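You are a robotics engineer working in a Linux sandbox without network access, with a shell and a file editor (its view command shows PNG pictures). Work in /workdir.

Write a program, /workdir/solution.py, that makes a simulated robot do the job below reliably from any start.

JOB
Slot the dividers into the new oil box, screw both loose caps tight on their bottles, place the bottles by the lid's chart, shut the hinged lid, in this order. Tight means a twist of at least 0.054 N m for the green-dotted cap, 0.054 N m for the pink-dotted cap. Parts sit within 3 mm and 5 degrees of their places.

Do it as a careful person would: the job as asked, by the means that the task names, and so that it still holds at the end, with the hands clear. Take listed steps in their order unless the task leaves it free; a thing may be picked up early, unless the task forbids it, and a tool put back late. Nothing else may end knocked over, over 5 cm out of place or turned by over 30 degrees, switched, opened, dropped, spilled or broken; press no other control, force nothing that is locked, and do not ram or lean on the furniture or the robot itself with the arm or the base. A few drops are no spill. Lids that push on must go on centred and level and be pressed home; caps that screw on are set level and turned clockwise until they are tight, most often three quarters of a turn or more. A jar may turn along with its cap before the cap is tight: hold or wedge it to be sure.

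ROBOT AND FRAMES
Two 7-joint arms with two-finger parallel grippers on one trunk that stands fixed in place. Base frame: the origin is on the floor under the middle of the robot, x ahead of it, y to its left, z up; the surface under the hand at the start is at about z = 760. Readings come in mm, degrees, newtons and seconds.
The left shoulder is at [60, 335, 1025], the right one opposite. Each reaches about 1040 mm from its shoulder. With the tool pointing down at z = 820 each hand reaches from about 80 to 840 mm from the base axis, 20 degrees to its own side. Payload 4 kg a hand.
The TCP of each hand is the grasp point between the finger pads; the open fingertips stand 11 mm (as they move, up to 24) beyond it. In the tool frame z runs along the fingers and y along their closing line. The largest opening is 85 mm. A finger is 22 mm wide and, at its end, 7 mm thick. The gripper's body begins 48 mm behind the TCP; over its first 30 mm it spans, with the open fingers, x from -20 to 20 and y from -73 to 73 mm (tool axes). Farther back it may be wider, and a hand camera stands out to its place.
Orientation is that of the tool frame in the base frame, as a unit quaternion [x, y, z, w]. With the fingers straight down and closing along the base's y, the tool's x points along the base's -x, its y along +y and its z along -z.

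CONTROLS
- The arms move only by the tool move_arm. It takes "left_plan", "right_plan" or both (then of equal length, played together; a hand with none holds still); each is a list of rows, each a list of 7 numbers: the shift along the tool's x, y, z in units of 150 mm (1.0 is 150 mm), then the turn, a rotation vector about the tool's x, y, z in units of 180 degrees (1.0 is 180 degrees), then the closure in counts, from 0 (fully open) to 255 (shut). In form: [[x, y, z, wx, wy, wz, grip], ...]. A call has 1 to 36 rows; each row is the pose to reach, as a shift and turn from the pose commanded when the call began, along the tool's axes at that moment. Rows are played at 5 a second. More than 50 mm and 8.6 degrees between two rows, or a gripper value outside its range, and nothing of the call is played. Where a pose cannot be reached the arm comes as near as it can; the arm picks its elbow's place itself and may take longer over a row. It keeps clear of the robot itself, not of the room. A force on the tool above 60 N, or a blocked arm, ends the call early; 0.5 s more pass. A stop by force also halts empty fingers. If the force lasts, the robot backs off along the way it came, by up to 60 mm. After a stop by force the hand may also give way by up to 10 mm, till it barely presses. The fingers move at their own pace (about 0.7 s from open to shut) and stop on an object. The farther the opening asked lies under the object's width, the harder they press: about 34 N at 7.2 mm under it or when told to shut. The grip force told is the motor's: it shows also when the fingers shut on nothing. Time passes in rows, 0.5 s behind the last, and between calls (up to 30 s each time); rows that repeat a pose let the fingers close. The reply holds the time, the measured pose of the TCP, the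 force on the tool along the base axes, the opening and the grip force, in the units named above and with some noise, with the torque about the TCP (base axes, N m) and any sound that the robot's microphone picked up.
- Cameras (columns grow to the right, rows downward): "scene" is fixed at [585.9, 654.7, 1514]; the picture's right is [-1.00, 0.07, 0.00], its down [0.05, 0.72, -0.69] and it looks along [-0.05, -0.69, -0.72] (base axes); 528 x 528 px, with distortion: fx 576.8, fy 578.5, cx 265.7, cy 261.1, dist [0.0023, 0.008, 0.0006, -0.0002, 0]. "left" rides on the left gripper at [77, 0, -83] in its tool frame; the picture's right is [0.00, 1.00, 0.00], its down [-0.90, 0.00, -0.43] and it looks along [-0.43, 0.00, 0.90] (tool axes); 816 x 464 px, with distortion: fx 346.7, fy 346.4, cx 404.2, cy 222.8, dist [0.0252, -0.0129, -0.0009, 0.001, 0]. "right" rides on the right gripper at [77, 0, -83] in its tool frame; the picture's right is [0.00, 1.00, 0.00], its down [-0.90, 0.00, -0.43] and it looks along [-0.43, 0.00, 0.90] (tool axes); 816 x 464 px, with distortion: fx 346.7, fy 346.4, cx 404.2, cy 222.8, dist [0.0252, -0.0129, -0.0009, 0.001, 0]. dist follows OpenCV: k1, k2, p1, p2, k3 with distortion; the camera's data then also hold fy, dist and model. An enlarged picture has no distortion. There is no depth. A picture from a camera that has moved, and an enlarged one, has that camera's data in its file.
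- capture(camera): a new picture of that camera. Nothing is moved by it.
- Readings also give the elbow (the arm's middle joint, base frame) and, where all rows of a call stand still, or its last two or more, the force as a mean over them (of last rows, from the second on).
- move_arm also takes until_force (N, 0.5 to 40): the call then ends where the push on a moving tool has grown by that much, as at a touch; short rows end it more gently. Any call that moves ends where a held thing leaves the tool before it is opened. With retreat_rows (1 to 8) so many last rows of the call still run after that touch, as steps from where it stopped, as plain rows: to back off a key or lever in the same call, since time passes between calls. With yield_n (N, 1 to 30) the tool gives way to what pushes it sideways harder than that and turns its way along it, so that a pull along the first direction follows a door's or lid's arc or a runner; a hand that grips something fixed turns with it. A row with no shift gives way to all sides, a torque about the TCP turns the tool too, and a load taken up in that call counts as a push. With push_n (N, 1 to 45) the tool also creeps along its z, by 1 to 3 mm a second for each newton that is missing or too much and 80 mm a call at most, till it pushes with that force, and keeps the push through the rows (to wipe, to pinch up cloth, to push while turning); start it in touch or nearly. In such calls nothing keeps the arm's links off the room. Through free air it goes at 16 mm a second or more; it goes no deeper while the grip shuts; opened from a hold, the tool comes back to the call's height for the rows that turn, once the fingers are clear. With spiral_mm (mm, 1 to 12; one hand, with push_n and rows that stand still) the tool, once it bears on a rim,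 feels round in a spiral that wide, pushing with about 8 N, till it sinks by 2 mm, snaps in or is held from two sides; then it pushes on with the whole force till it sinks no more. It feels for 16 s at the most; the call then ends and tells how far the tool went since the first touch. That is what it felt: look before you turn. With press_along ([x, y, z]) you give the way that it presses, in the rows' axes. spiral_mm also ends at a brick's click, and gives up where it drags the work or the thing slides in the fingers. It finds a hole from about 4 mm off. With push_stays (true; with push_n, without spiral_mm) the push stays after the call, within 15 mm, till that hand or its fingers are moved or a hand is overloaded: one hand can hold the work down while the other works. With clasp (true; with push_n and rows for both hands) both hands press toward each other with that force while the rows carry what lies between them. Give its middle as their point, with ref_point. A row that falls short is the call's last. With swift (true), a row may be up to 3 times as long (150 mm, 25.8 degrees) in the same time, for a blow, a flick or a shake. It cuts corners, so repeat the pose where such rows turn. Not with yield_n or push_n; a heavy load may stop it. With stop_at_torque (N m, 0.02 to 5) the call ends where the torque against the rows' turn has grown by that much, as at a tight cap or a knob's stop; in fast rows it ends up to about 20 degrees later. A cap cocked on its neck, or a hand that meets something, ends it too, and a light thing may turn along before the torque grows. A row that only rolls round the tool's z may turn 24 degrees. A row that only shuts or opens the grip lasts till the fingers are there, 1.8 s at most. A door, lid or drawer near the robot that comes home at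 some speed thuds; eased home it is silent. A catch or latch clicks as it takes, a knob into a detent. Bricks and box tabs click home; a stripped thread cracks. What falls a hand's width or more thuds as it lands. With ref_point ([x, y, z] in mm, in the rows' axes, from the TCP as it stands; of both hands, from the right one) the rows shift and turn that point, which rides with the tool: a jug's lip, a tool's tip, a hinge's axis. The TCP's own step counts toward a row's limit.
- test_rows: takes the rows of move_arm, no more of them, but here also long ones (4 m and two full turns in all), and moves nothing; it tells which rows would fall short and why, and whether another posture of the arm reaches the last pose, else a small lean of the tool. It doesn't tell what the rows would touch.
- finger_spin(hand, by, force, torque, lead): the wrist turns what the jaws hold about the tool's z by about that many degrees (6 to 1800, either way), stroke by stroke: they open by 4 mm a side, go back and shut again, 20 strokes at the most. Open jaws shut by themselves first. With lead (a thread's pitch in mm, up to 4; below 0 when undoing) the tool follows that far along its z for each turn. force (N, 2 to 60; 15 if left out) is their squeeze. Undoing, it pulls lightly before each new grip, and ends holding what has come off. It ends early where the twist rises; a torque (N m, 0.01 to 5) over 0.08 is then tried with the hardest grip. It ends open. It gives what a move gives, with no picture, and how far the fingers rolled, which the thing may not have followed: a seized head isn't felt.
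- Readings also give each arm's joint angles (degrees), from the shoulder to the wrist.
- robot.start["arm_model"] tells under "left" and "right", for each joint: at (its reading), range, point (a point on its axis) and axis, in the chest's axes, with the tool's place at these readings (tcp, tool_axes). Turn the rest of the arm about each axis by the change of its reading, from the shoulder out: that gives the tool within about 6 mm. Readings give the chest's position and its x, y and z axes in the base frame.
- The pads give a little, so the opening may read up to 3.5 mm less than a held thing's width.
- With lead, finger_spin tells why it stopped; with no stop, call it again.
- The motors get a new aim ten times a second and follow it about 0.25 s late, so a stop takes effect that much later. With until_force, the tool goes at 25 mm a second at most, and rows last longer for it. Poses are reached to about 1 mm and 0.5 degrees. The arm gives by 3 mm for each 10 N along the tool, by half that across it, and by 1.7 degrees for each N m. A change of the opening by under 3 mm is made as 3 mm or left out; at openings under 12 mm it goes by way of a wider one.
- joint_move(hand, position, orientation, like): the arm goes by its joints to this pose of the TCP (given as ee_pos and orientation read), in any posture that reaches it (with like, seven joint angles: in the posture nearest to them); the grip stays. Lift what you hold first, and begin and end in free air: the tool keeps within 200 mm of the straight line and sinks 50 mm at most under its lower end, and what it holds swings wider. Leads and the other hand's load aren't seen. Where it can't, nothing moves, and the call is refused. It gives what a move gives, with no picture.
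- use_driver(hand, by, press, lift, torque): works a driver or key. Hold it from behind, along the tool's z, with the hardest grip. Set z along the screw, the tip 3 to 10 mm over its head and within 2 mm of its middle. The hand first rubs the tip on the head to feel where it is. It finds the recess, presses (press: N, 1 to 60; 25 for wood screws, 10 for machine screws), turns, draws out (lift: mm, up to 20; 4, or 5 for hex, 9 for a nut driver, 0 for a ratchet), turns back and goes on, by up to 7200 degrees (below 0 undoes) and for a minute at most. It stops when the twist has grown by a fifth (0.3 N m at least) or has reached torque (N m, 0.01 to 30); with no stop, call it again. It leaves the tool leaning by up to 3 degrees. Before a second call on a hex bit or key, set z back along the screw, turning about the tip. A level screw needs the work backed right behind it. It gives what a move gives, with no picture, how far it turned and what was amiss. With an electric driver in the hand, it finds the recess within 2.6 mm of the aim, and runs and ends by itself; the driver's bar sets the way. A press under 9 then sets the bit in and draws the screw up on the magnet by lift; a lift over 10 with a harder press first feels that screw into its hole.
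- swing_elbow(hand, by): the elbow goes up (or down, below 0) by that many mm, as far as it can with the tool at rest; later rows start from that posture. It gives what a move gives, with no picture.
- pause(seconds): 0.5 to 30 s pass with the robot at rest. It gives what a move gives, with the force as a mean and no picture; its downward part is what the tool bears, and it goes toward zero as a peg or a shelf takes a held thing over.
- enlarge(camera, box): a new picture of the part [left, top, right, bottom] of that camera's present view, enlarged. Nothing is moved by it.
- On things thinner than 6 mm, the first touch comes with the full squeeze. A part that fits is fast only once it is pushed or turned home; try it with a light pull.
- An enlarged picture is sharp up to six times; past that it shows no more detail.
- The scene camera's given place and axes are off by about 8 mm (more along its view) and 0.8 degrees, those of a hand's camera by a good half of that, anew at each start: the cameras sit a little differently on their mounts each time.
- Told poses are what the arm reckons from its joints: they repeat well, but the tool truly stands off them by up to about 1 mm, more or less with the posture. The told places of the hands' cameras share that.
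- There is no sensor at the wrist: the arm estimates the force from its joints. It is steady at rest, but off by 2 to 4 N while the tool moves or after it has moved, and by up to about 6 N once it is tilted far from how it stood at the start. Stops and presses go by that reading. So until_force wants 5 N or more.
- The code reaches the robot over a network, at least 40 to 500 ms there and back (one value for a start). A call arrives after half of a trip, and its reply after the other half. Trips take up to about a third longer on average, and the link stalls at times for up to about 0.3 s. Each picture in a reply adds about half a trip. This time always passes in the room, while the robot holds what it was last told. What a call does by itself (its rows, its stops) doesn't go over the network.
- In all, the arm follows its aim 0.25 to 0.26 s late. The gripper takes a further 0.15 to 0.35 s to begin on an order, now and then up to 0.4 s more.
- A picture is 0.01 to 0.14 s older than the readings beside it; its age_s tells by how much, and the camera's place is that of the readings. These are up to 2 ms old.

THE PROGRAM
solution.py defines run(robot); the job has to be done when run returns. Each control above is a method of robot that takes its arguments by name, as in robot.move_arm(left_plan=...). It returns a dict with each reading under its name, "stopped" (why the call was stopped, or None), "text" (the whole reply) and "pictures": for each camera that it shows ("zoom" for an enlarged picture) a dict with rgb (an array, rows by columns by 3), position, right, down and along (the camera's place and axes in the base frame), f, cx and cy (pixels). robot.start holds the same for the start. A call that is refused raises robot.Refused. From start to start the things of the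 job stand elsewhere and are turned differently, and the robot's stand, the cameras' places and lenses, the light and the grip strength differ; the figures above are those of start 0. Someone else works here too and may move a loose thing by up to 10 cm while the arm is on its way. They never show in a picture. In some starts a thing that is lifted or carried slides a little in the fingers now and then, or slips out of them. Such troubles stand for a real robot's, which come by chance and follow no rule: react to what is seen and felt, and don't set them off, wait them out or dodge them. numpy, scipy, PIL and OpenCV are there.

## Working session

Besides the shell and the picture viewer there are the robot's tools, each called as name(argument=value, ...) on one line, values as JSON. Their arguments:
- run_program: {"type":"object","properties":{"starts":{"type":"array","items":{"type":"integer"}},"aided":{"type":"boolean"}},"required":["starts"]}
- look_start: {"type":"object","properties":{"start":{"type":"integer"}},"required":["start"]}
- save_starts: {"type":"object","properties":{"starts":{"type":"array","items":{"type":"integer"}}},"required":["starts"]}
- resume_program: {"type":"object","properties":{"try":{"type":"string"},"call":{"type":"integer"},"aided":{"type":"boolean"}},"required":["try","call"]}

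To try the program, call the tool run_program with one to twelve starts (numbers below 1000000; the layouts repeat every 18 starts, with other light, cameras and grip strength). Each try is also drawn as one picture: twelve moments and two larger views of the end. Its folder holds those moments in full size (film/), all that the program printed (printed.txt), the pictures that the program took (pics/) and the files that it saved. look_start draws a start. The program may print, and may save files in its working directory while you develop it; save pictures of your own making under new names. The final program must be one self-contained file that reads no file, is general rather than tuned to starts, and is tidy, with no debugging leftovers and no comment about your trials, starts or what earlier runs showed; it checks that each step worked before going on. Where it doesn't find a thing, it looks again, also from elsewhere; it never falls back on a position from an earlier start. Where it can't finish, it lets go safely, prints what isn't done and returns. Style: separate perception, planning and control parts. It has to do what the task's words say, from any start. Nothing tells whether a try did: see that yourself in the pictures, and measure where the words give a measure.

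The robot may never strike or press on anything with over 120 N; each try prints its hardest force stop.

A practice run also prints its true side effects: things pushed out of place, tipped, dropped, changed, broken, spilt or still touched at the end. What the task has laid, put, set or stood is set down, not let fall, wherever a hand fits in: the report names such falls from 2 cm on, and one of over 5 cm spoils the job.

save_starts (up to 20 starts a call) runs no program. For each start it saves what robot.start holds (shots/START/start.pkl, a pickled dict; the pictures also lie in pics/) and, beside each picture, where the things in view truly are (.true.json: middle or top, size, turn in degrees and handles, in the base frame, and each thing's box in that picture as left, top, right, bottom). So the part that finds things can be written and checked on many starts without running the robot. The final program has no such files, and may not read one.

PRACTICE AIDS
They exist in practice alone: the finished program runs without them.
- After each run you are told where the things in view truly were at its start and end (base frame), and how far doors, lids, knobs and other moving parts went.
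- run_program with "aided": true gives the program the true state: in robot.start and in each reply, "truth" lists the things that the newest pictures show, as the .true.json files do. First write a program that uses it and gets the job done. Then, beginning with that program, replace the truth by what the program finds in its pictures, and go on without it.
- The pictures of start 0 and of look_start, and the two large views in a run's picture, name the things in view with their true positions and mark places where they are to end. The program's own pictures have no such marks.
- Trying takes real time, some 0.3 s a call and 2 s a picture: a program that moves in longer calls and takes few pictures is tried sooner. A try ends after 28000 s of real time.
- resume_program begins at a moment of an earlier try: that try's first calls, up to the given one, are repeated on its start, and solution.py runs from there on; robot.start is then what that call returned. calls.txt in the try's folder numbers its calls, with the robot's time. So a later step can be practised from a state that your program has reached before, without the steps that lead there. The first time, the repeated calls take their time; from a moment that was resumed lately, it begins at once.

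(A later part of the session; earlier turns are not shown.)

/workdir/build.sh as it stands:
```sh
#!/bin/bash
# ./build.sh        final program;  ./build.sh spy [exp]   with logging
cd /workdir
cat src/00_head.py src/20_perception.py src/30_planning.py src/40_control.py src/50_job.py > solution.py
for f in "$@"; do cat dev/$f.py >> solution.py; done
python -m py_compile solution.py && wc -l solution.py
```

run_program(starts=[904,922,940,923,925,928,927,935], aided=true)

```text
start 904: the program ran to its end; ended at 392 s after 242 calls; force stops 0; side effects: none; picture: runs/042_start904/film.png
truly, at the start (base frame, mm): long divider middle [610.0, -115.0, 785.0], turned -90.0 degrees; short divider middle [510.0, -115.0, 785.0], turned -90.0 degrees; long divider middle [560.0, -115.0, 785.0], turned -90.0 degrees; short divider middle [460.0, -115.0, 785.0], turned -90.0 degrees; patchouli oil bottle middle [550.0, 263.0, 799.0], turned -115.0 degrees; lime oil bottle middle [497.0, 190.0, 797.0], turned 24.0 degrees; clove oil bottle middle [610.0, 205.0, 799.0], turned -91.0 degrees; jasmine oil bottle middle [654.0, 397.0, 773.0], turned -168.0 degrees; chamomile oil bottle middle [550.0, 317.0, 799.0], turned -67.0 degrees; rose oil bottle middle [490.0, 259.0, 797.0], turned -80.0 degrees; pepper oil bottle middle [550.0, 201.0, 799.0], turned -93.0 degrees; mandarin oil bottle middle [402.0, 337.0, 799.0], turned -60.0 degrees; juniper oil bottle middle [610.0, 259.0, 799.0], turned -69.0 degrees; green-dotted cap middle [379.0, 178.0, 769.0], turned -62.0 degrees; pink-dotted cap middle [381.0, 279.0, 769.0], turned 157.0 degrees; hinged lid middle [653.0, 80.0, 868.0], turned to 108.0 degrees (shut 0.0, open 108.0)
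truly, at the end (base frame, mm): long divider middle [610.0, -115.0, 785.0], turned -90.0 degrees; short divider middle [510.0, -115.0, 785.0], turned -90.0 degrees; long divider middle [560.0, -115.0, 785.0], turned -90.0 degrees; short divider middle [460.0, -115.0, 785.0], turned -90.0 degrees; patchouli oil bottle middle [550.0, 263.0, 799.0], turned -115.0 degrees; lime oil bottle middle [497.0, 190.0, 797.0], turned 24.0 degrees; clove oil bottle middle [610.0, 205.0, 799.0], turned -91.0 degrees; jasmine oil bottle middle [541.0, 116.0, 804.0], turned -54.0 degrees; chamomile oil bottle middle [550.0, 317.0, 799.0], turned -67.0 degrees; rose oil bottle middle [490.0, 259.0, 797.0], turned -80.0 degrees; pepper oil bottle middle [550.0, 201.0, 799.0], turned -93.0 degrees; mandarin oil bottle middle [402.0, 337.0, 799.0], turned -60.0 degrees; juniper oil bottle middle [610.0, 259.0, 799.0], turned -69.0 degrees; green-dotted cap middle [379.0, 178.0, 769.0], turned -62.0 degrees; pink-dotted cap middle [381.0, 279.0, 769.0], turned 157.0 degrees; hinged lid middle [653.0, 80.0, 868.0], turned to 108.0 degrees (shut 0.0, open 108.0)
truly, parts that move: hinged lid turns from 0 (shut) to 108 (open) degrees: 108 at the start, 108 to 108 on the way, 108 at the end
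                                                                                                                                                                                                                                                                                                                                                                                                                                                                                                                                                                                                                                                                                                                                                                                                                                                                                                                                                                                                                                                                                                                                                                                                                                                                                                                                                                                                                                                                                                                                                                                                                                                                                                                                                                                                                                                                                                                                                                                                                                                                                                                                                                                                                                                                                                                                                                                                                                                                                                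                                                                                
END t 392.3 cpu 76

start 922: the program ran to its end; ended at 148 s after 85 calls; force stops 0; side effects: none; picture: runs/042_start922/film.png
truly, at the start (base frame, mm): long divider middle [610.0, -115.0, 785.0], turned -90.0 degrees; short divider middle [510.0, -115.0, 785.0], turned -90.0 degrees; long divider middle [560.0, -115.0, 785.0], turned -90.0 degrees; short divider middle [460.0, -115.0, 785.0], turned -90.0 degrees; patchouli oil bottle middle [550.0, 263.0, 799.0], turned -115.0 degrees; lime oil bottle middle [497.0, 190.0, 797.0], turned 24.0 degrees; clove oil bottle middle [610.0, 205.0, 799.0], turned -91.0 degrees; jasmine oil bottle middle [654.0, 397.0, 773.0], turned -168.0 degrees; chamomile oil bottle middle [550.0, 317.0, 799.0], turned -67.0 degrees; rose oil bottle middle [490.0, 259.0, 797.0], turned -80.0 degrees; pepper oil bottle middle [550.0, 201.0, 799.0], turned -93.0 degrees; mandarin oil bottle middle [402.0, 337.0, 799.0], turned -60.0 degrees; juniper oil bottle middle [610.0, 259.0, 799.0], turned -69.0 degrees; green-dotted cap middle [379.0, 178.0, 769.0], turned -62.0 degrees; pink-dotted cap middle [381.0, 279.0, 769.0], turned 157.0 degrees; hinged lid middle [653.0, 80.0, 868.0], turned to 108.0 degrees (shut 0.0, open 108.0)
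truly, at the end (base frame, mm): long divider middle [610.0, -115.0, 785.0], turned -90.0 degrees; short divider middle [510.0, -115.0, 785.0], turned -90.0 degrees; long divider middle [560.0, -115.0, 785.0], turned -90.0 degrees; short divider middle [460.0, -115.0, 785.0], turned -90.0 degrees; patchouli oil bottle middle [550.0, 263.0, 799.0], turned -115.0 degrees; lime oil bottle middle [497.0, 190.0, 797.0], turned 24.0 degrees; clove oil bottle middle [610.0, 205.0, 799.0], turned -91.0 degrees; jasmine oil bottle middle [657.0, 457.0, 773.0], turned -176.0 degrees; chamomile oil bottle middle [550.0, 317.0, 799.0], turned -67.0 degrees; rose oil bottle middle [490.0, 259.0, 797.0], turned -80.0 degrees; pepper oil bottle middle [550.0, 201.0, 799.0], turned -93.0 degrees; mandarin oil bottle middle [402.0, 337.0, 799.0], turned -60.0 degrees; juniper oil bottle middle [610.0, 259.0, 799.0], turned -69.0 degrees; green-dotted cap middle [379.0, 178.0, 769.0], turned -62.0 degrees; pink-dotted cap middle [381.0, 279.0, 769.0], turned 157.0 degrees; hinged lid middle [653.0, 80.0, 868.0], turned to 108.0 degrees (shut 0.0, open 108.0)
truly, parts that move: hinged lid turns from 0 (shut) to 108 (open) degrees: 108 at the start, 108 to 108 on the way, 108 at the end
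                                                                                                                                                                                                                                                                                                                                                                                                                                                                                                                                                                                                                                                                                                                                                                                                                                                                                                                                                                                                                                                                                                                                                                                                                                                                                                                                                                                                                                                                                                                                                                                                                                                                                                                                                                                                                                                                                                                                                                                                                                                                                                                                                                                                                                                                                                                                                                                                                                                                                                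                                                                                
END t 147.5 cpu 10

start 940: the program ran to its end; ended at 375 s after 244 calls; force stops 0; side effects: none; picture: runs/042_start940/film.png
truly, at the start (base frame, mm): long divider middle [610.0, -115.0, 785.0], turned -90.0 degrees; short divider middle [510.0, -115.0, 785.0], turned -90.0 degrees; long divider middle [560.0, -115.0, 785.0], turned -90.0 degrees; short divider middle [460.0, -115.0, 785.0], turned -90.0 degrees; patchouli oil bottle middle [550.0, 263.0, 799.0], turned -115.0 degrees; lime oil bottle middle [497.0, 190.0, 797.0], turned 24.0 degrees; clove oil bottle middle [610.0, 205.0, 799.0], turned -91.0 degrees; jasmine oil bottle middle [654.0, 397.0, 773.0], turned -168.0 degrees; chamomile oil bottle middle [550.0, 317.0, 799.0], turned -67.0 degrees; rose oil bottle middle [490.0, 259.0, 797.0], turned -80.0 degrees; pepper oil bottle middle [550.0, 201.0, 799.0], turned -93.0 degrees; mandarin oil bottle middle [402.0, 337.0, 799.0], turned -60.0 degrees; juniper oil bottle middle [610.0, 259.0, 799.0], turned -69.0 degrees; green-dotted cap middle [379.0, 178.0, 769.0], turned -62.0 degrees; pink-dotted cap middle [381.0, 279.0, 769.0], turned 157.0 degrees; hinged lid middle [653.0, 80.0, 868.0], turned to 108.0 degrees (shut 0.0, open 108.0)
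truly, at the end (base frame, mm): long divider middle [610.0, -115.0, 785.0], turned -90.0 degrees; short divider middle [510.0, -115.0, 785.0], turned -90.0 degrees; long divider middle [560.0, -115.0, 785.0], turned -90.0 degrees; short divider middle [460.0, -115.0, 785.0], turned -90.0 degrees; patchouli oil bottle middle [550.0, 263.0, 799.0], turned -115.0 degrees; lime oil bottle middle [497.0, 190.0, 797.0], turned 24.0 degrees; clove oil bottle middle [610.0, 205.0, 799.0], turned -91.0 degrees; jasmine oil bottle middle [539.0, 117.0, 804.0], turned -135.0 degrees; chamomile oil bottle middle [550.0, 317.0, 799.0], turned -67.0 degrees; rose oil bottle middle [490.0, 259.0, 797.0], turned -80.0 degrees; pepper oil bottle middle [550.0, 201.0, 799.0], turned -93.0 degrees; mandarin oil bottle middle [402.0, 337.0, 799.0], turned -60.0 degrees; juniper oil bottle middle [610.0, 259.0, 799.0], turned -69.0 degrees; green-dotted cap middle [379.0, 178.0, 769.0], turned -62.0 degrees; pink-dotted cap middle [381.0, 279.0, 769.0], turned 157.0 degrees; hinged lid middle [653.0, 80.0, 868.0], turned to 108.0 degrees (shut 0.0, open 108.0)
truly, parts that move: hinged lid turns from 0 (shut) to 108 (open) degrees: 108 at the start, 108 to 108 on the way, 108 at the end
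                                                                                                                                                                                                                                                                                                                                                                                                                                                                                                                                                                                                                                                                                                                                                                                                                                                                                                                                                                                                                                                                                                                                                                                                                                                                                                                                                                                                                                                                                                                                                                                                                                                                                                                                                                                                                                                                                                                                                                                                                                                                                                                                                                                                                                                                                                                                                                                                                                                                                                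                                                                                
END t 375.2 cpu 61

start 923: the program ran to its end; ended at 290 s after 180 calls; force stops 0; side effects: none; picture: runs/042_start923/film.png
truly, at the start (base frame, mm): long divider middle [710.0, -165.0, 785.0], turned -90.0 degrees; short divider middle [610.0, -165.0, 785.0], turned -90.0 degrees; long divider middle [660.0, -165.0, 785.0], turned -90.0 degrees; short divider middle [560.0, -165.0, 785.0], turned -90.0 degrees; patchouli oil bottle middle [650.0, 213.0, 799.0], turned -115.0 degrees; lime oil bottle middle [587.0, 140.0, 797.0], turned -163.0 degrees; clove oil bottle middle [710.0, 155.0, 799.0], turned -91.0 degrees; jasmine oil bottle middle [730.0, 343.0, 772.0], turned -1.0 degrees; chamomile oil bottle middle [651.0, 298.0, 799.0], turned -112.0 degrees; rose oil bottle middle [590.0, 209.0, 797.0], turned -80.0 degrees; pepper oil bottle middle [637.0, 171.0, 799.0], turned -1.0 degrees; mandarin oil bottle middle [567.0, 303.0, 799.0], turned 28.0 degrees; juniper oil bottle middle [704.0, 223.0, 799.0], turned -116.0 degrees; green-dotted cap middle [504.0, 127.0, 778.0], turned -27.0 degrees; pink-dotted cap middle [475.0, 236.0, 770.0], turned 88.0 degrees; hinged lid middle [753.0, 30.0, 868.0], turned to 108.0 degrees (shut 0.0, open 108.0)
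truly, at the end (base frame, mm): long divider middle [710.0, -165.0, 785.0], turned -90.0 degrees; short divider middle [610.0, -165.0, 785.0], turned -90.0 degrees; long divider middle [660.0, -165.0, 785.0], turned -90.0 degrees; short divider middle [560.0, -165.0, 785.0], turned -90.0 degrees; patchouli oil bottle middle [650.0, 213.0, 799.0], turned -115.0 degrees; lime oil bottle middle [587.0, 140.0, 797.0], turned -163.0 degrees; clove oil bottle middle [710.0, 155.0, 799.0], turned -91.0 degrees; jasmine oil bottle middle [640.0, 67.0, 804.0], turned 113.0 degrees; chamomile oil bottle middle [651.0, 298.0, 799.0], turned -112.0 degrees; rose oil bottle middle [590.0, 209.0, 797.0], turned -80.0 degrees; pepper oil bottle middle [637.0, 171.0, 799.0], turned -1.0 degrees; mandarin oil bottle middle [567.0, 303.0, 799.0], turned 28.0 degrees; juniper oil bottle middle [704.0, 223.0, 799.0], turned -116.0 degrees; green-dotted cap middle [504.0, 127.0, 778.0], turned -27.0 degrees; pink-dotted cap middle [475.0, 236.0, 770.0], turned 88.0 degrees; hinged lid middle [753.0, 30.0, 868.0], turned to 108.0 degrees (shut 0.0, open 108.0)
truly, parts that move: hinged lid turns from 0 (shut) to 108 (open) degrees: 108 at the start, 108 to 108 on the way, 108 at the end
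                                                                                                                                                                                                                                                                                                                                                                                                                                                                                                                                                                                                                                                                                                                                                                                                                                                                                                                                                                                                                                                                                                                                                                                                                                                                                                                                                                                                                                                                                                                                                                                                                                                                                                                                                                                                                                                                                                                                                                                                                                                                                                                                                                                                                                                                                                                                                                                                                                                                                                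                                                                                
END t 289.8 cpu 34

start 925: the program ran to its end; ended at 368 s after 200 calls; force stops 0; side effects: none; picture: runs/042_start925/film.png
truly, at the start (base frame, mm): long divider middle [660.0, -115.0, 785.0], turned -90.0 degrees; short divider middle [560.0, -115.0, 785.0], turned -90.0 degrees; long divider middle [610.0, -115.0, 785.0], turned -90.0 degrees; short divider middle [510.0, -115.0, 785.0], turned -90.0 degrees; patchouli oil bottle middle [600.0, 263.0, 799.0], turned -115.0 degrees; lime oil bottle middle [527.0, 208.0, 797.0], turned -26.0 degrees; clove oil bottle middle [657.0, 173.0, 799.0], turned -151.0 degrees; jasmine oil bottle middle [705.0, 404.0, 790.0], turned 16.0 degrees; chamomile oil bottle middle [613.0, 428.0, 790.0], turned 137.0 degrees; rose oil bottle middle [540.0, 259.0, 797.0], turned -80.0 degrees; pepper oil bottle middle [617.0, 220.0, 799.0], turned -93.0 degrees; mandarin oil bottle middle [572.0, 341.0, 799.0], turned -2.0 degrees; juniper oil bottle middle [660.0, 259.0, 799.0], turned -69.0 degrees; green-dotted cap middle [465.0, 175.0, 778.0], turned 100.0 degrees; pink-dotted cap middle [495.0, 258.0, 778.0], turned -172.0 degrees; hinged lid middle [703.0, 80.0, 868.0], turned to 108.0 degrees (shut 0.0, open 108.0)
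truly, at the end (base frame, mm): long divider middle [660.0, -115.0, 785.0], turned -90.0 degrees; short divider middle [560.0, -115.0, 785.0], turned -90.0 degrees; long divider middle [610.0, -115.0, 785.0], turned -90.0 degrees; short divider middle [510.0, -115.0, 785.0], turned -90.0 degrees; patchouli oil bottle middle [600.0, 263.0, 799.0], turned -115.0 degrees; lime oil bottle middle [527.0, 208.0, 797.0], turned -26.0 degrees; clove oil bottle middle [657.0, 173.0, 799.0], turned -151.0 degrees; jasmine oil bottle middle [589.0, 117.0, 804.0], turned 106.0 degrees; chamomile oil bottle middle [613.0, 428.0, 790.0], turned 137.0 degrees; rose oil bottle middle [540.0, 259.0, 797.0], turned -80.0 degrees; pepper oil bottle middle [617.0, 220.0, 799.0], turned -93.0 degrees; mandarin oil bottle middle [572.0, 341.0, 799.0], turned -2.0 degrees; juniper oil bottle middle [660.0, 259.0, 799.0], turned -69.0 degrees; green-dotted cap middle [465.0, 175.0, 778.0], turned 100.0 degrees; pink-dotted cap middle [495.0, 258.0, 778.0], turned -172.0 degrees; hinged lid middle [703.0, 80.0, 868.0], turned to 108.0 degrees (shut 0.0, open 108.0)
truly, parts that move: hinged lid turns from 0 (shut) to 108 (open) degrees: 108 at the start, 108 to 108 on the way, 108 at the end
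                                                                                                                                                                                                                                                                                                                                                                                                                                                                                                                                                                                                                                                                                                                                                                                                                                                                                                                                                                                                                                                                                                                                                                                                                                                                                                                                                                                                                                                                                                                                                                                                                                                                                                                                                                                                                                                                                                                                                                                                                                                                                                                                                                                                                                                                                                                                                                                                                                                                                                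                                                                                
END t 367.7 cpu 70

start 928: the program ran to its end; ended at 305 s after 188 calls; force stops 0; side effects: none; picture: runs/042_start928/film.png
truly, at the start (base frame, mm): long divider middle [610.0, -215.0, 785.0], turned -90.0 degrees; short divider middle [510.0, -215.0, 785.0], turned -90.0 degrees; long divider middle [560.0, -215.0, 785.0], turned -90.0 degrees; short divider middle [460.0, -215.0, 785.0], turned -90.0 degrees; patchouli oil bottle middle [550.0, 163.0, 799.0], turned -115.0 degrees; lime oil bottle middle [480.0, 83.0, 797.0], turned 58.0 degrees; clove oil bottle middle [610.0, 105.0, 799.0], turned -91.0 degrees; jasmine oil bottle middle [582.0, 322.0, 790.0], turned 66.0 degrees; chamomile oil bottle middle [586.0, 228.0, 799.0], turned -107.0 degrees; rose oil bottle middle [490.0, 159.0, 797.0], turned -80.0 degrees; pepper oil bottle middle [550.0, 101.0, 799.0], turned -93.0 degrees; mandarin oil bottle middle [511.0, 279.0, 790.0], turned -2.0 degrees; juniper oil bottle middle [610.0, 159.0, 799.0], turned -69.0 degrees; green-dotted cap middle [382.0, 84.0, 769.0], turned 172.0 degrees; pink-dotted cap middle [378.0, 150.0, 769.0], turned 38.0 degrees; hinged lid middle [653.0, -20.0, 868.0], turned to 108.0 degrees (shut 0.0, open 108.0)
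truly, at the end (base frame, mm): long divider middle [610.0, -215.0, 785.0], turned -90.0 degrees; short divider middle [510.0, -215.0, 785.0], turned -90.0 degrees; long divider middle [560.0, -215.0, 785.0], turned -90.0 degrees; short divider middle [460.0, -215.0, 785.0], turned -90.0 degrees; patchouli oil bottle middle [550.0, 163.0, 799.0], turned -115.0 degrees; lime oil bottle middle [480.0, 83.0, 797.0], turned 58.0 degrees; clove oil bottle middle [610.0, 105.0, 799.0], turned -91.0 degrees; jasmine oil bottle middle [539.0, 18.0, 804.0], turned 157.0 degrees; chamomile oil bottle middle [586.0, 228.0, 799.0], turned -107.0 degrees; rose oil bottle middle [490.0, 159.0, 797.0], turned -80.0 degrees; pepper oil bottle middle [550.0, 101.0, 799.0], turned -93.0 degrees; mandarin oil bottle middle [511.0, 279.0, 790.0], turned -2.0 degrees; juniper oil bottle middle [610.0, 159.0, 799.0], turned -69.0 degrees; green-dotted cap middle [382.0, 84.0, 769.0], turned 172.0 degrees; pink-dotted cap middle [378.0, 150.0, 769.0], turned 38.0 degrees; hinged lid middle [653.0, -20.0, 868.0], turned to 108.0 degrees (shut 0.0, open 108.0)
truly, parts that move: hinged lid turns from 0 (shut) to 108 (open) degrees: 108 at the start, 108 to 108 on the way, 108 at the end
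                                                                                                                                                                                                                                                                                                                                                                                                                                                                                                                                                                                                                                                                                                                                                                                                                                                                                                                                                                                                                                                                                                                                                                                                                                                                                                                                                                                                                                                                                                                                                                                                                                                                                                                                                                                                                                                                                                                                                                                                                                                                                                                                                                                                                                                                                                                                                                                                                                                                                                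                                                                                
END t 304.7 cpu 53

start 927: the program ran to its end; ended at 329 s after 209 calls; force stops 0; side effects: none; picture: runs/042_start927/film.png
truly, at the start (base frame, mm): long divider middle [560.0, -65.0, 785.0], turned -90.0 degrees; short divider middle [460.0, -65.0, 785.0], turned -90.0 degrees; long divider middle [510.0, -65.0, 785.0], turned -90.0 degrees; short divider middle [410.0, -65.0, 785.0], turned -90.0 degrees; patchouli oil bottle middle [500.0, 313.0, 799.0], turned -115.0 degrees; lime oil bottle middle [427.0, 243.0, 797.0], turned 29.0 degrees; clove oil bottle middle [560.0, 255.0, 799.0], turned -91.0 degrees; jasmine oil bottle middle [554.0, 440.0, 772.0], turned 179.0 degrees; chamomile oil bottle middle [531.0, 359.0, 799.0], turned -168.0 degrees; rose oil bottle middle [440.0, 309.0, 797.0], turned -80.0 degrees; pepper oil bottle middle [494.0, 221.0, 799.0], turned -82.0 degrees; mandarin oil bottle middle [442.0, 440.0, 772.0], turned -180.0 degrees; juniper oil bottle middle [571.0, 306.0, 799.0], turned 45.0 degrees; green-dotted cap middle [326.0, 264.0, 770.0], turned -80.0 degrees; pink-dotted cap middle [383.0, 309.0, 778.0], turned -90.0 degrees; hinged lid middle [603.0, 130.0, 868.0], turned to 108.0 degrees (shut 0.0, open 108.0)
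truly, at the end (base frame, mm): long divider middle [560.0, -65.0, 785.0], turned -90.0 degrees; short divider middle [460.0, -65.0, 785.0], turned -90.0 degrees; long divider middle [510.0, -65.0, 785.0], turned -90.0 degrees; short divider middle [410.0, -65.0, 785.0], turned -90.0 degrees; patchouli oil bottle middle [500.0, 313.0, 799.0], turned -115.0 degrees; lime oil bottle middle [427.0, 243.0, 797.0], turned 29.0 degrees; clove oil bottle middle [560.0, 255.0, 799.0], turned -91.0 degrees; jasmine oil bottle middle [490.0, 166.0, 804.0], turned -160.0 degrees; chamomile oil bottle middle [531.0, 359.0, 799.0], turned -168.0 degrees; rose oil bottle middle [440.0, 309.0, 797.0], turned -80.0 degrees; pepper oil bottle middle [494.0, 221.0, 799.0], turned -82.0 degrees; mandarin oil bottle middle [442.0, 440.0, 772.0], turned -180.0 degrees; juniper oil bottle middle [571.0, 306.0, 799.0], turned 45.0 degrees; green-dotted cap middle [326.0, 264.0, 770.0], turned -80.0 degrees; pink-dotted cap middle [383.0, 309.0, 778.0], turned -90.0 degrees; hinged lid middle [603.0, 130.0, 868.0], turned to 108.0 degrees (shut 0.0, open 108.0)
truly, parts that move: hinged lid turns from 0 (shut) to 108 (open) degrees: 108 at the start, 108 to 108 on the way, 108 at the end
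                                                                                                                                                                                                                                                                                                                                                                                                                                                                                                                                                                                                                                                                                                                                                                                                                                                                                                                                                                                                                                                                                                                                                                                                                                                                                                                                                                                                                                                                                                                                                                                                                                                                                                                                                                                                                                                                                                                                                                                                                                                                                                                                                                                                                                                                                                                                                                                                                                                                                                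                                                                                
END t 329.1 cpu 21

start 935: the program ran to its end; ended at 297 s after 189 calls; force stops 0; side effects: none; picture: runs/042_start935/film.png
truly, at the start (base frame, mm): long divider middle [710.0, -215.0, 785.0], turned -90.0 degrees; short divider middle [610.0, -215.0, 785.0], turned -90.0 degrees; long divider middle [660.0, -215.0, 785.0], turned -90.0 degrees; short divider middle [560.0, -215.0, 785.0], turned -90.0 degrees; patchouli oil bottle middle [637.0, 145.0, 799.0], turned 110.0 degrees; lime oil bottle middle [590.0, 105.0, 797.0], turned -78.0 degrees; clove oil bottle middle [725.0, 107.0, 799.0], turned -100.0 degrees; jasmine oil bottle middle [735.0, 228.0, 799.0], turned 16.0 degrees; chamomile oil bottle middle [693.0, 225.0, 799.0], turned -84.0 degrees; rose oil bottle middle [590.0, 159.0, 797.0], turned -80.0 degrees; pepper oil bottle middle [650.0, 101.0, 799.0], turned -93.0 degrees; mandarin oil bottle middle [562.0, 298.0, 773.0], turned 2.0 degrees; juniper oil bottle middle [735.0, 156.0, 799.0], turned 83.0 degrees; green-dotted cap middle [477.0, 64.0, 770.0], turned -87.0 degrees; pink-dotted cap middle [544.0, 148.0, 778.0], turned -138.0 degrees; hinged lid middle [753.0, -20.0, 868.0], turned to 108.0 degrees (shut 0.0, open 108.0)
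truly, at the end (base frame, mm): long divider middle [710.0, -215.0, 785.0], turned -90.0 degrees; short divider middle [610.0, -215.0, 785.0], turned -90.0 degrees; long divider middle [660.0, -215.0, 785.0], turned -90.0 degrees; short divider middle [560.0, -215.0, 785.0], turned -90.0 degrees; patchouli oil bottle middle [637.0, 145.0, 799.0], turned 110.0 degrees; lime oil bottle middle [590.0, 105.0, 797.0], turned -78.0 degrees; clove oil bottle middle [725.0, 107.0, 799.0], turned -100.0 degrees; jasmine oil bottle middle [641.0, 16.0, 804.0], turned -59.0 degrees; chamomile oil bottle middle [693.0, 225.0, 799.0], turned -84.0 degrees; rose oil bottle middle [590.0, 159.0, 797.0], turned -80.0 degrees; pepper oil bottle middle [650.0, 101.0, 799.0], turned -93.0 degrees; mandarin oil bottle middle [562.0, 298.0, 773.0], turned 2.0 degrees; juniper oil bottle middle [735.0, 156.0, 799.0], turned 83.0 degrees; green-dotted cap middle [477.0, 64.0, 770.0], turned -87.0 degrees; pink-dotted cap middle [544.0, 148.0, 778.0], turned -138.0 degrees; hinged lid middle [753.0, -20.0, 868.0], turned to 108.0 degrees (shut 0.0, open 108.0)
truly, parts that move: hinged lid turns from 0 (shut) to 108 (open) degrees: 108 at the start, 108 to 108 on the way, 108 at the end
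                                                                                                                                                                                                                                                                                                                                                                                                                                                                                                                                                                                                                                                                                                                                                                                                                                                                                                                                                                                                                                                                                                                                                                                                                                                                                                                                                                                                                                                                                                                                                                                                                                                                                                                                                                                                                                                                                                                                                                                                                                                                                                                                                                                                                                                                                                                                                                                                                                                                                                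                                                                                
END t 297.2 cpu 51
```

```bash
cd /workdir && for d in runs/042_*; do echo $d; grep -h "^##\|Setback\|Traceback\|Error" $d/printed.txt | cut -c1-200; done; tail -40 runs/042_start922/printed.txt | cut -c1-220
```

```text
runs/042_start904
## clutter gaps [(5, 91)]
## moved True [154. 302. 772.] bottle#5[712.6, 358.7, 772.5] ax125 tilt90
## seen [157. 304. 772.] bottle#5[716.0, 361.6, 772.5] ax126
## seen [ 87. 245. 782.] bottle#5[632.9, 296.0, 781.5] ax100
## seen [-103.  218.  799.] bottle#5[438.2, 299.0, 769.0]
## seen [  0.  35. 804.] bottle#5[541.0, 116.1, 774.0]
## OK
runs/042_start922
## clutter gaps [(5, 91)]
Traceback (most recent call last):
<run_path>.Setback: the thing is not where it was
runs/042_start923
## clutter gaps [(5, 107)]
## moved False [ 89. 311. 772.] bottle#5[729.7, 312.5, 772.5] ax89
## seen [ 90. 311. 772.] bottle#5[731.3, 312.9, 772.5] ax91
## seen [ 85. 250. 782.] bottle#5[728.5, 251.7, 781.5] ax95
## seen [-78. 221. 799.] bottle#5[563.2, 252.0, 769.0]
## seen [ -1.  37. 804.] bottle#5[640.1, 68.3, 774.0]
## OK
runs/042_start925
## clutter gaps [(5, 83)]
## moved True [179. 363. 790.] bottle#5[768.9, 442.6, 760.0]
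## seen [178. 363. 790.] bottle#5[768.1, 442.9, 760.0]
## seen [ -1.  37. 804.] bottle#5[588.6, 117.1, 774.0]
## OK
runs/042_start927
## clutter gaps [(0, 108)]
## moved True [149. 315. 773.] bottle#5[661.8, 465.2, 772.5] ax-137 tilt90
## seen [150. 314. 772.] bottle#5[663.9, 462.6, 772.5] ax-140
## seen [-78. 233. 782.] bottle#5[404.5, 334.4, 781.5] ax74
## seen [-77. 232. 799.] bottle#5[413.2, 363.0, 769.0]
## seen [  0.  36. 804.] bottle#5[490.7, 166.1, 774.0]
## OK
runs/042_start928
## clutter gaps []
## moved True [164. 289. 790.] bottle#5[703.2, 269.9, 760.0]
## seen [162. 289. 790.] bottle#5[702.0, 270.5, 760.0]
## seen [ -1.  37. 804.] bottle#5[537.8, 18.1, 774.0]
## OK
runs/042_start935
## clutter gaps [(0, 94), (5, 84)]
## moved True [174. 316. 790.] bottle#5[814.4, 295.9, 760.0] ax-179 tiltnan
## seen [173. 315. 790.] bottle#5[814.5, 294.6, 760.0]
## seen [  1.  36. 804.] bottle#5[641.5, 15.7, 774.0]
## OK
runs/042_start940
## clutter gaps [(5, 91)]
## moved True [145. 333. 772.] bottle#5[684.9, 383.7, 772.5] ax91
## seen [145. 334. 772.] bottle#5[685.3, 385.0, 772.5] ax91
## seen [ 85. 246. 782.] bottle#5[629.5, 297.7, 781.5] ax100
## seen [-104.  206.  799.] bottle#5[434.7, 286.8, 769.0]
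## seen [ -2.  37. 804.] bottle#5[537.7, 117.9, 774.0]
## OK
  l 69 move 11  [454.8, 125.2, 1141.7] -0 13 8 F [1.4, 0.5, -2.2] w 0.0 23 J [37, 13, 0, 76, 14, 86, -38] t 124.3 
  shot 23 item_views
=> fit_box box[540.1, 80.6]@-0.30 0.0s
=> locate_box box[540.1, 80.6]@-0.30 0.0s
  shot 24 item_views
  shot 25 item_views
  l 76 move 7  [517.1, 363.3, 1154.8] -0 2 -8 F [1.0, 1.1, -0.2] w 0.0 23 J [-1, 19, 15, 64, -14, 97, 14] t 132.3 
  shot 26 item_views
=> fit_box box[540.6, 81.1]@-0.20 0.0s
=> locate_box box[540.6, 81.1]@-0.20 0.0s
  shot 27 item_views
  shot 28 item_views
=> find_items 11 0.2s
=> name_items [bottle#0[610.2, 258.8, 769.0] bottle#1[403.1, 336.9, 769.0] bottle#2[550.3, 201.3, 769.0] bottle#4[550.3, 316.9, 769.0] bottle#5[660.2, 367.6, 772.5] ax101 bottle#6[610.2, 205.0, 769.0] bottle#8[550.3, 263
## clutter gaps [(5, 91)]
== relocate left bottle#5[660.2, 367.6, 772.5] ax101 [656.03, 389.2, 786.5, 101.0, 0.0, 0.0] [699.18, 416.83, 786.5, -130.34, 0.0, 0.0] 25.0
  l 83 move 23  [656.9, 390.1, 830.9] 101 -0 -0 F [1.3, 0.3, -0.2] w 36.7 0 J [8, 52, 30, 69, -26, 64, -79] t 146.3 
      TRUE jasmine oil bottle [657.0, 457.0, 773.0] -176.0 90
  shot 29 look_closely
Traceback (most recent call last):
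  File "solution.py", line 2650, in run
    try: (globals().get('experiment') or _run)(spy)
         ~~~~~~~~~~~~~~~~~~~~~~~~~~~~~~~~~~~~~^^^^^
  File "solution.py", line 2672, in experiment
    job.relocate(arm,b,unwound('left',grasp),down,width); done=True; break
    ~~~~~~~~~~~~^^^^^^^^^^^^^^^^^^^^^^^^^^^^^^^^^^^^^^^^
  File "solution.py", line 2616, in w
    r=f(self,*a,**k)
  File "solution.py", line 2173, in relocate
    grasp = self.take(arm, item, up, width)
  File "solution.py", line 2159, in take
    self.look_closely(arm, item)
    ~~~~~~~~~~~~~~~~~^^^^^^^^^^^
  File "solution.py", line 2616, in w
    r=f(self,*a,**k)
  File "solution.py", line 2106, in look_closely
    raise Setback("the thing is not where it was")
<run_path>.Setback: the thing is not where it was
                                                                                                                                                                                                                            
END t 147.5 cpu 10
```

```bash
cd /workdir && ./build.sh && python dev/lint.py; grep -n "pickle\|open(\|truth\|Spy" solution.py | head; cp -r src old/src_043; cp solution.py old/solution_043.py
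```

```text
2555 solution.py
undefined top self
undefined top self
long 0 trailing 0
```

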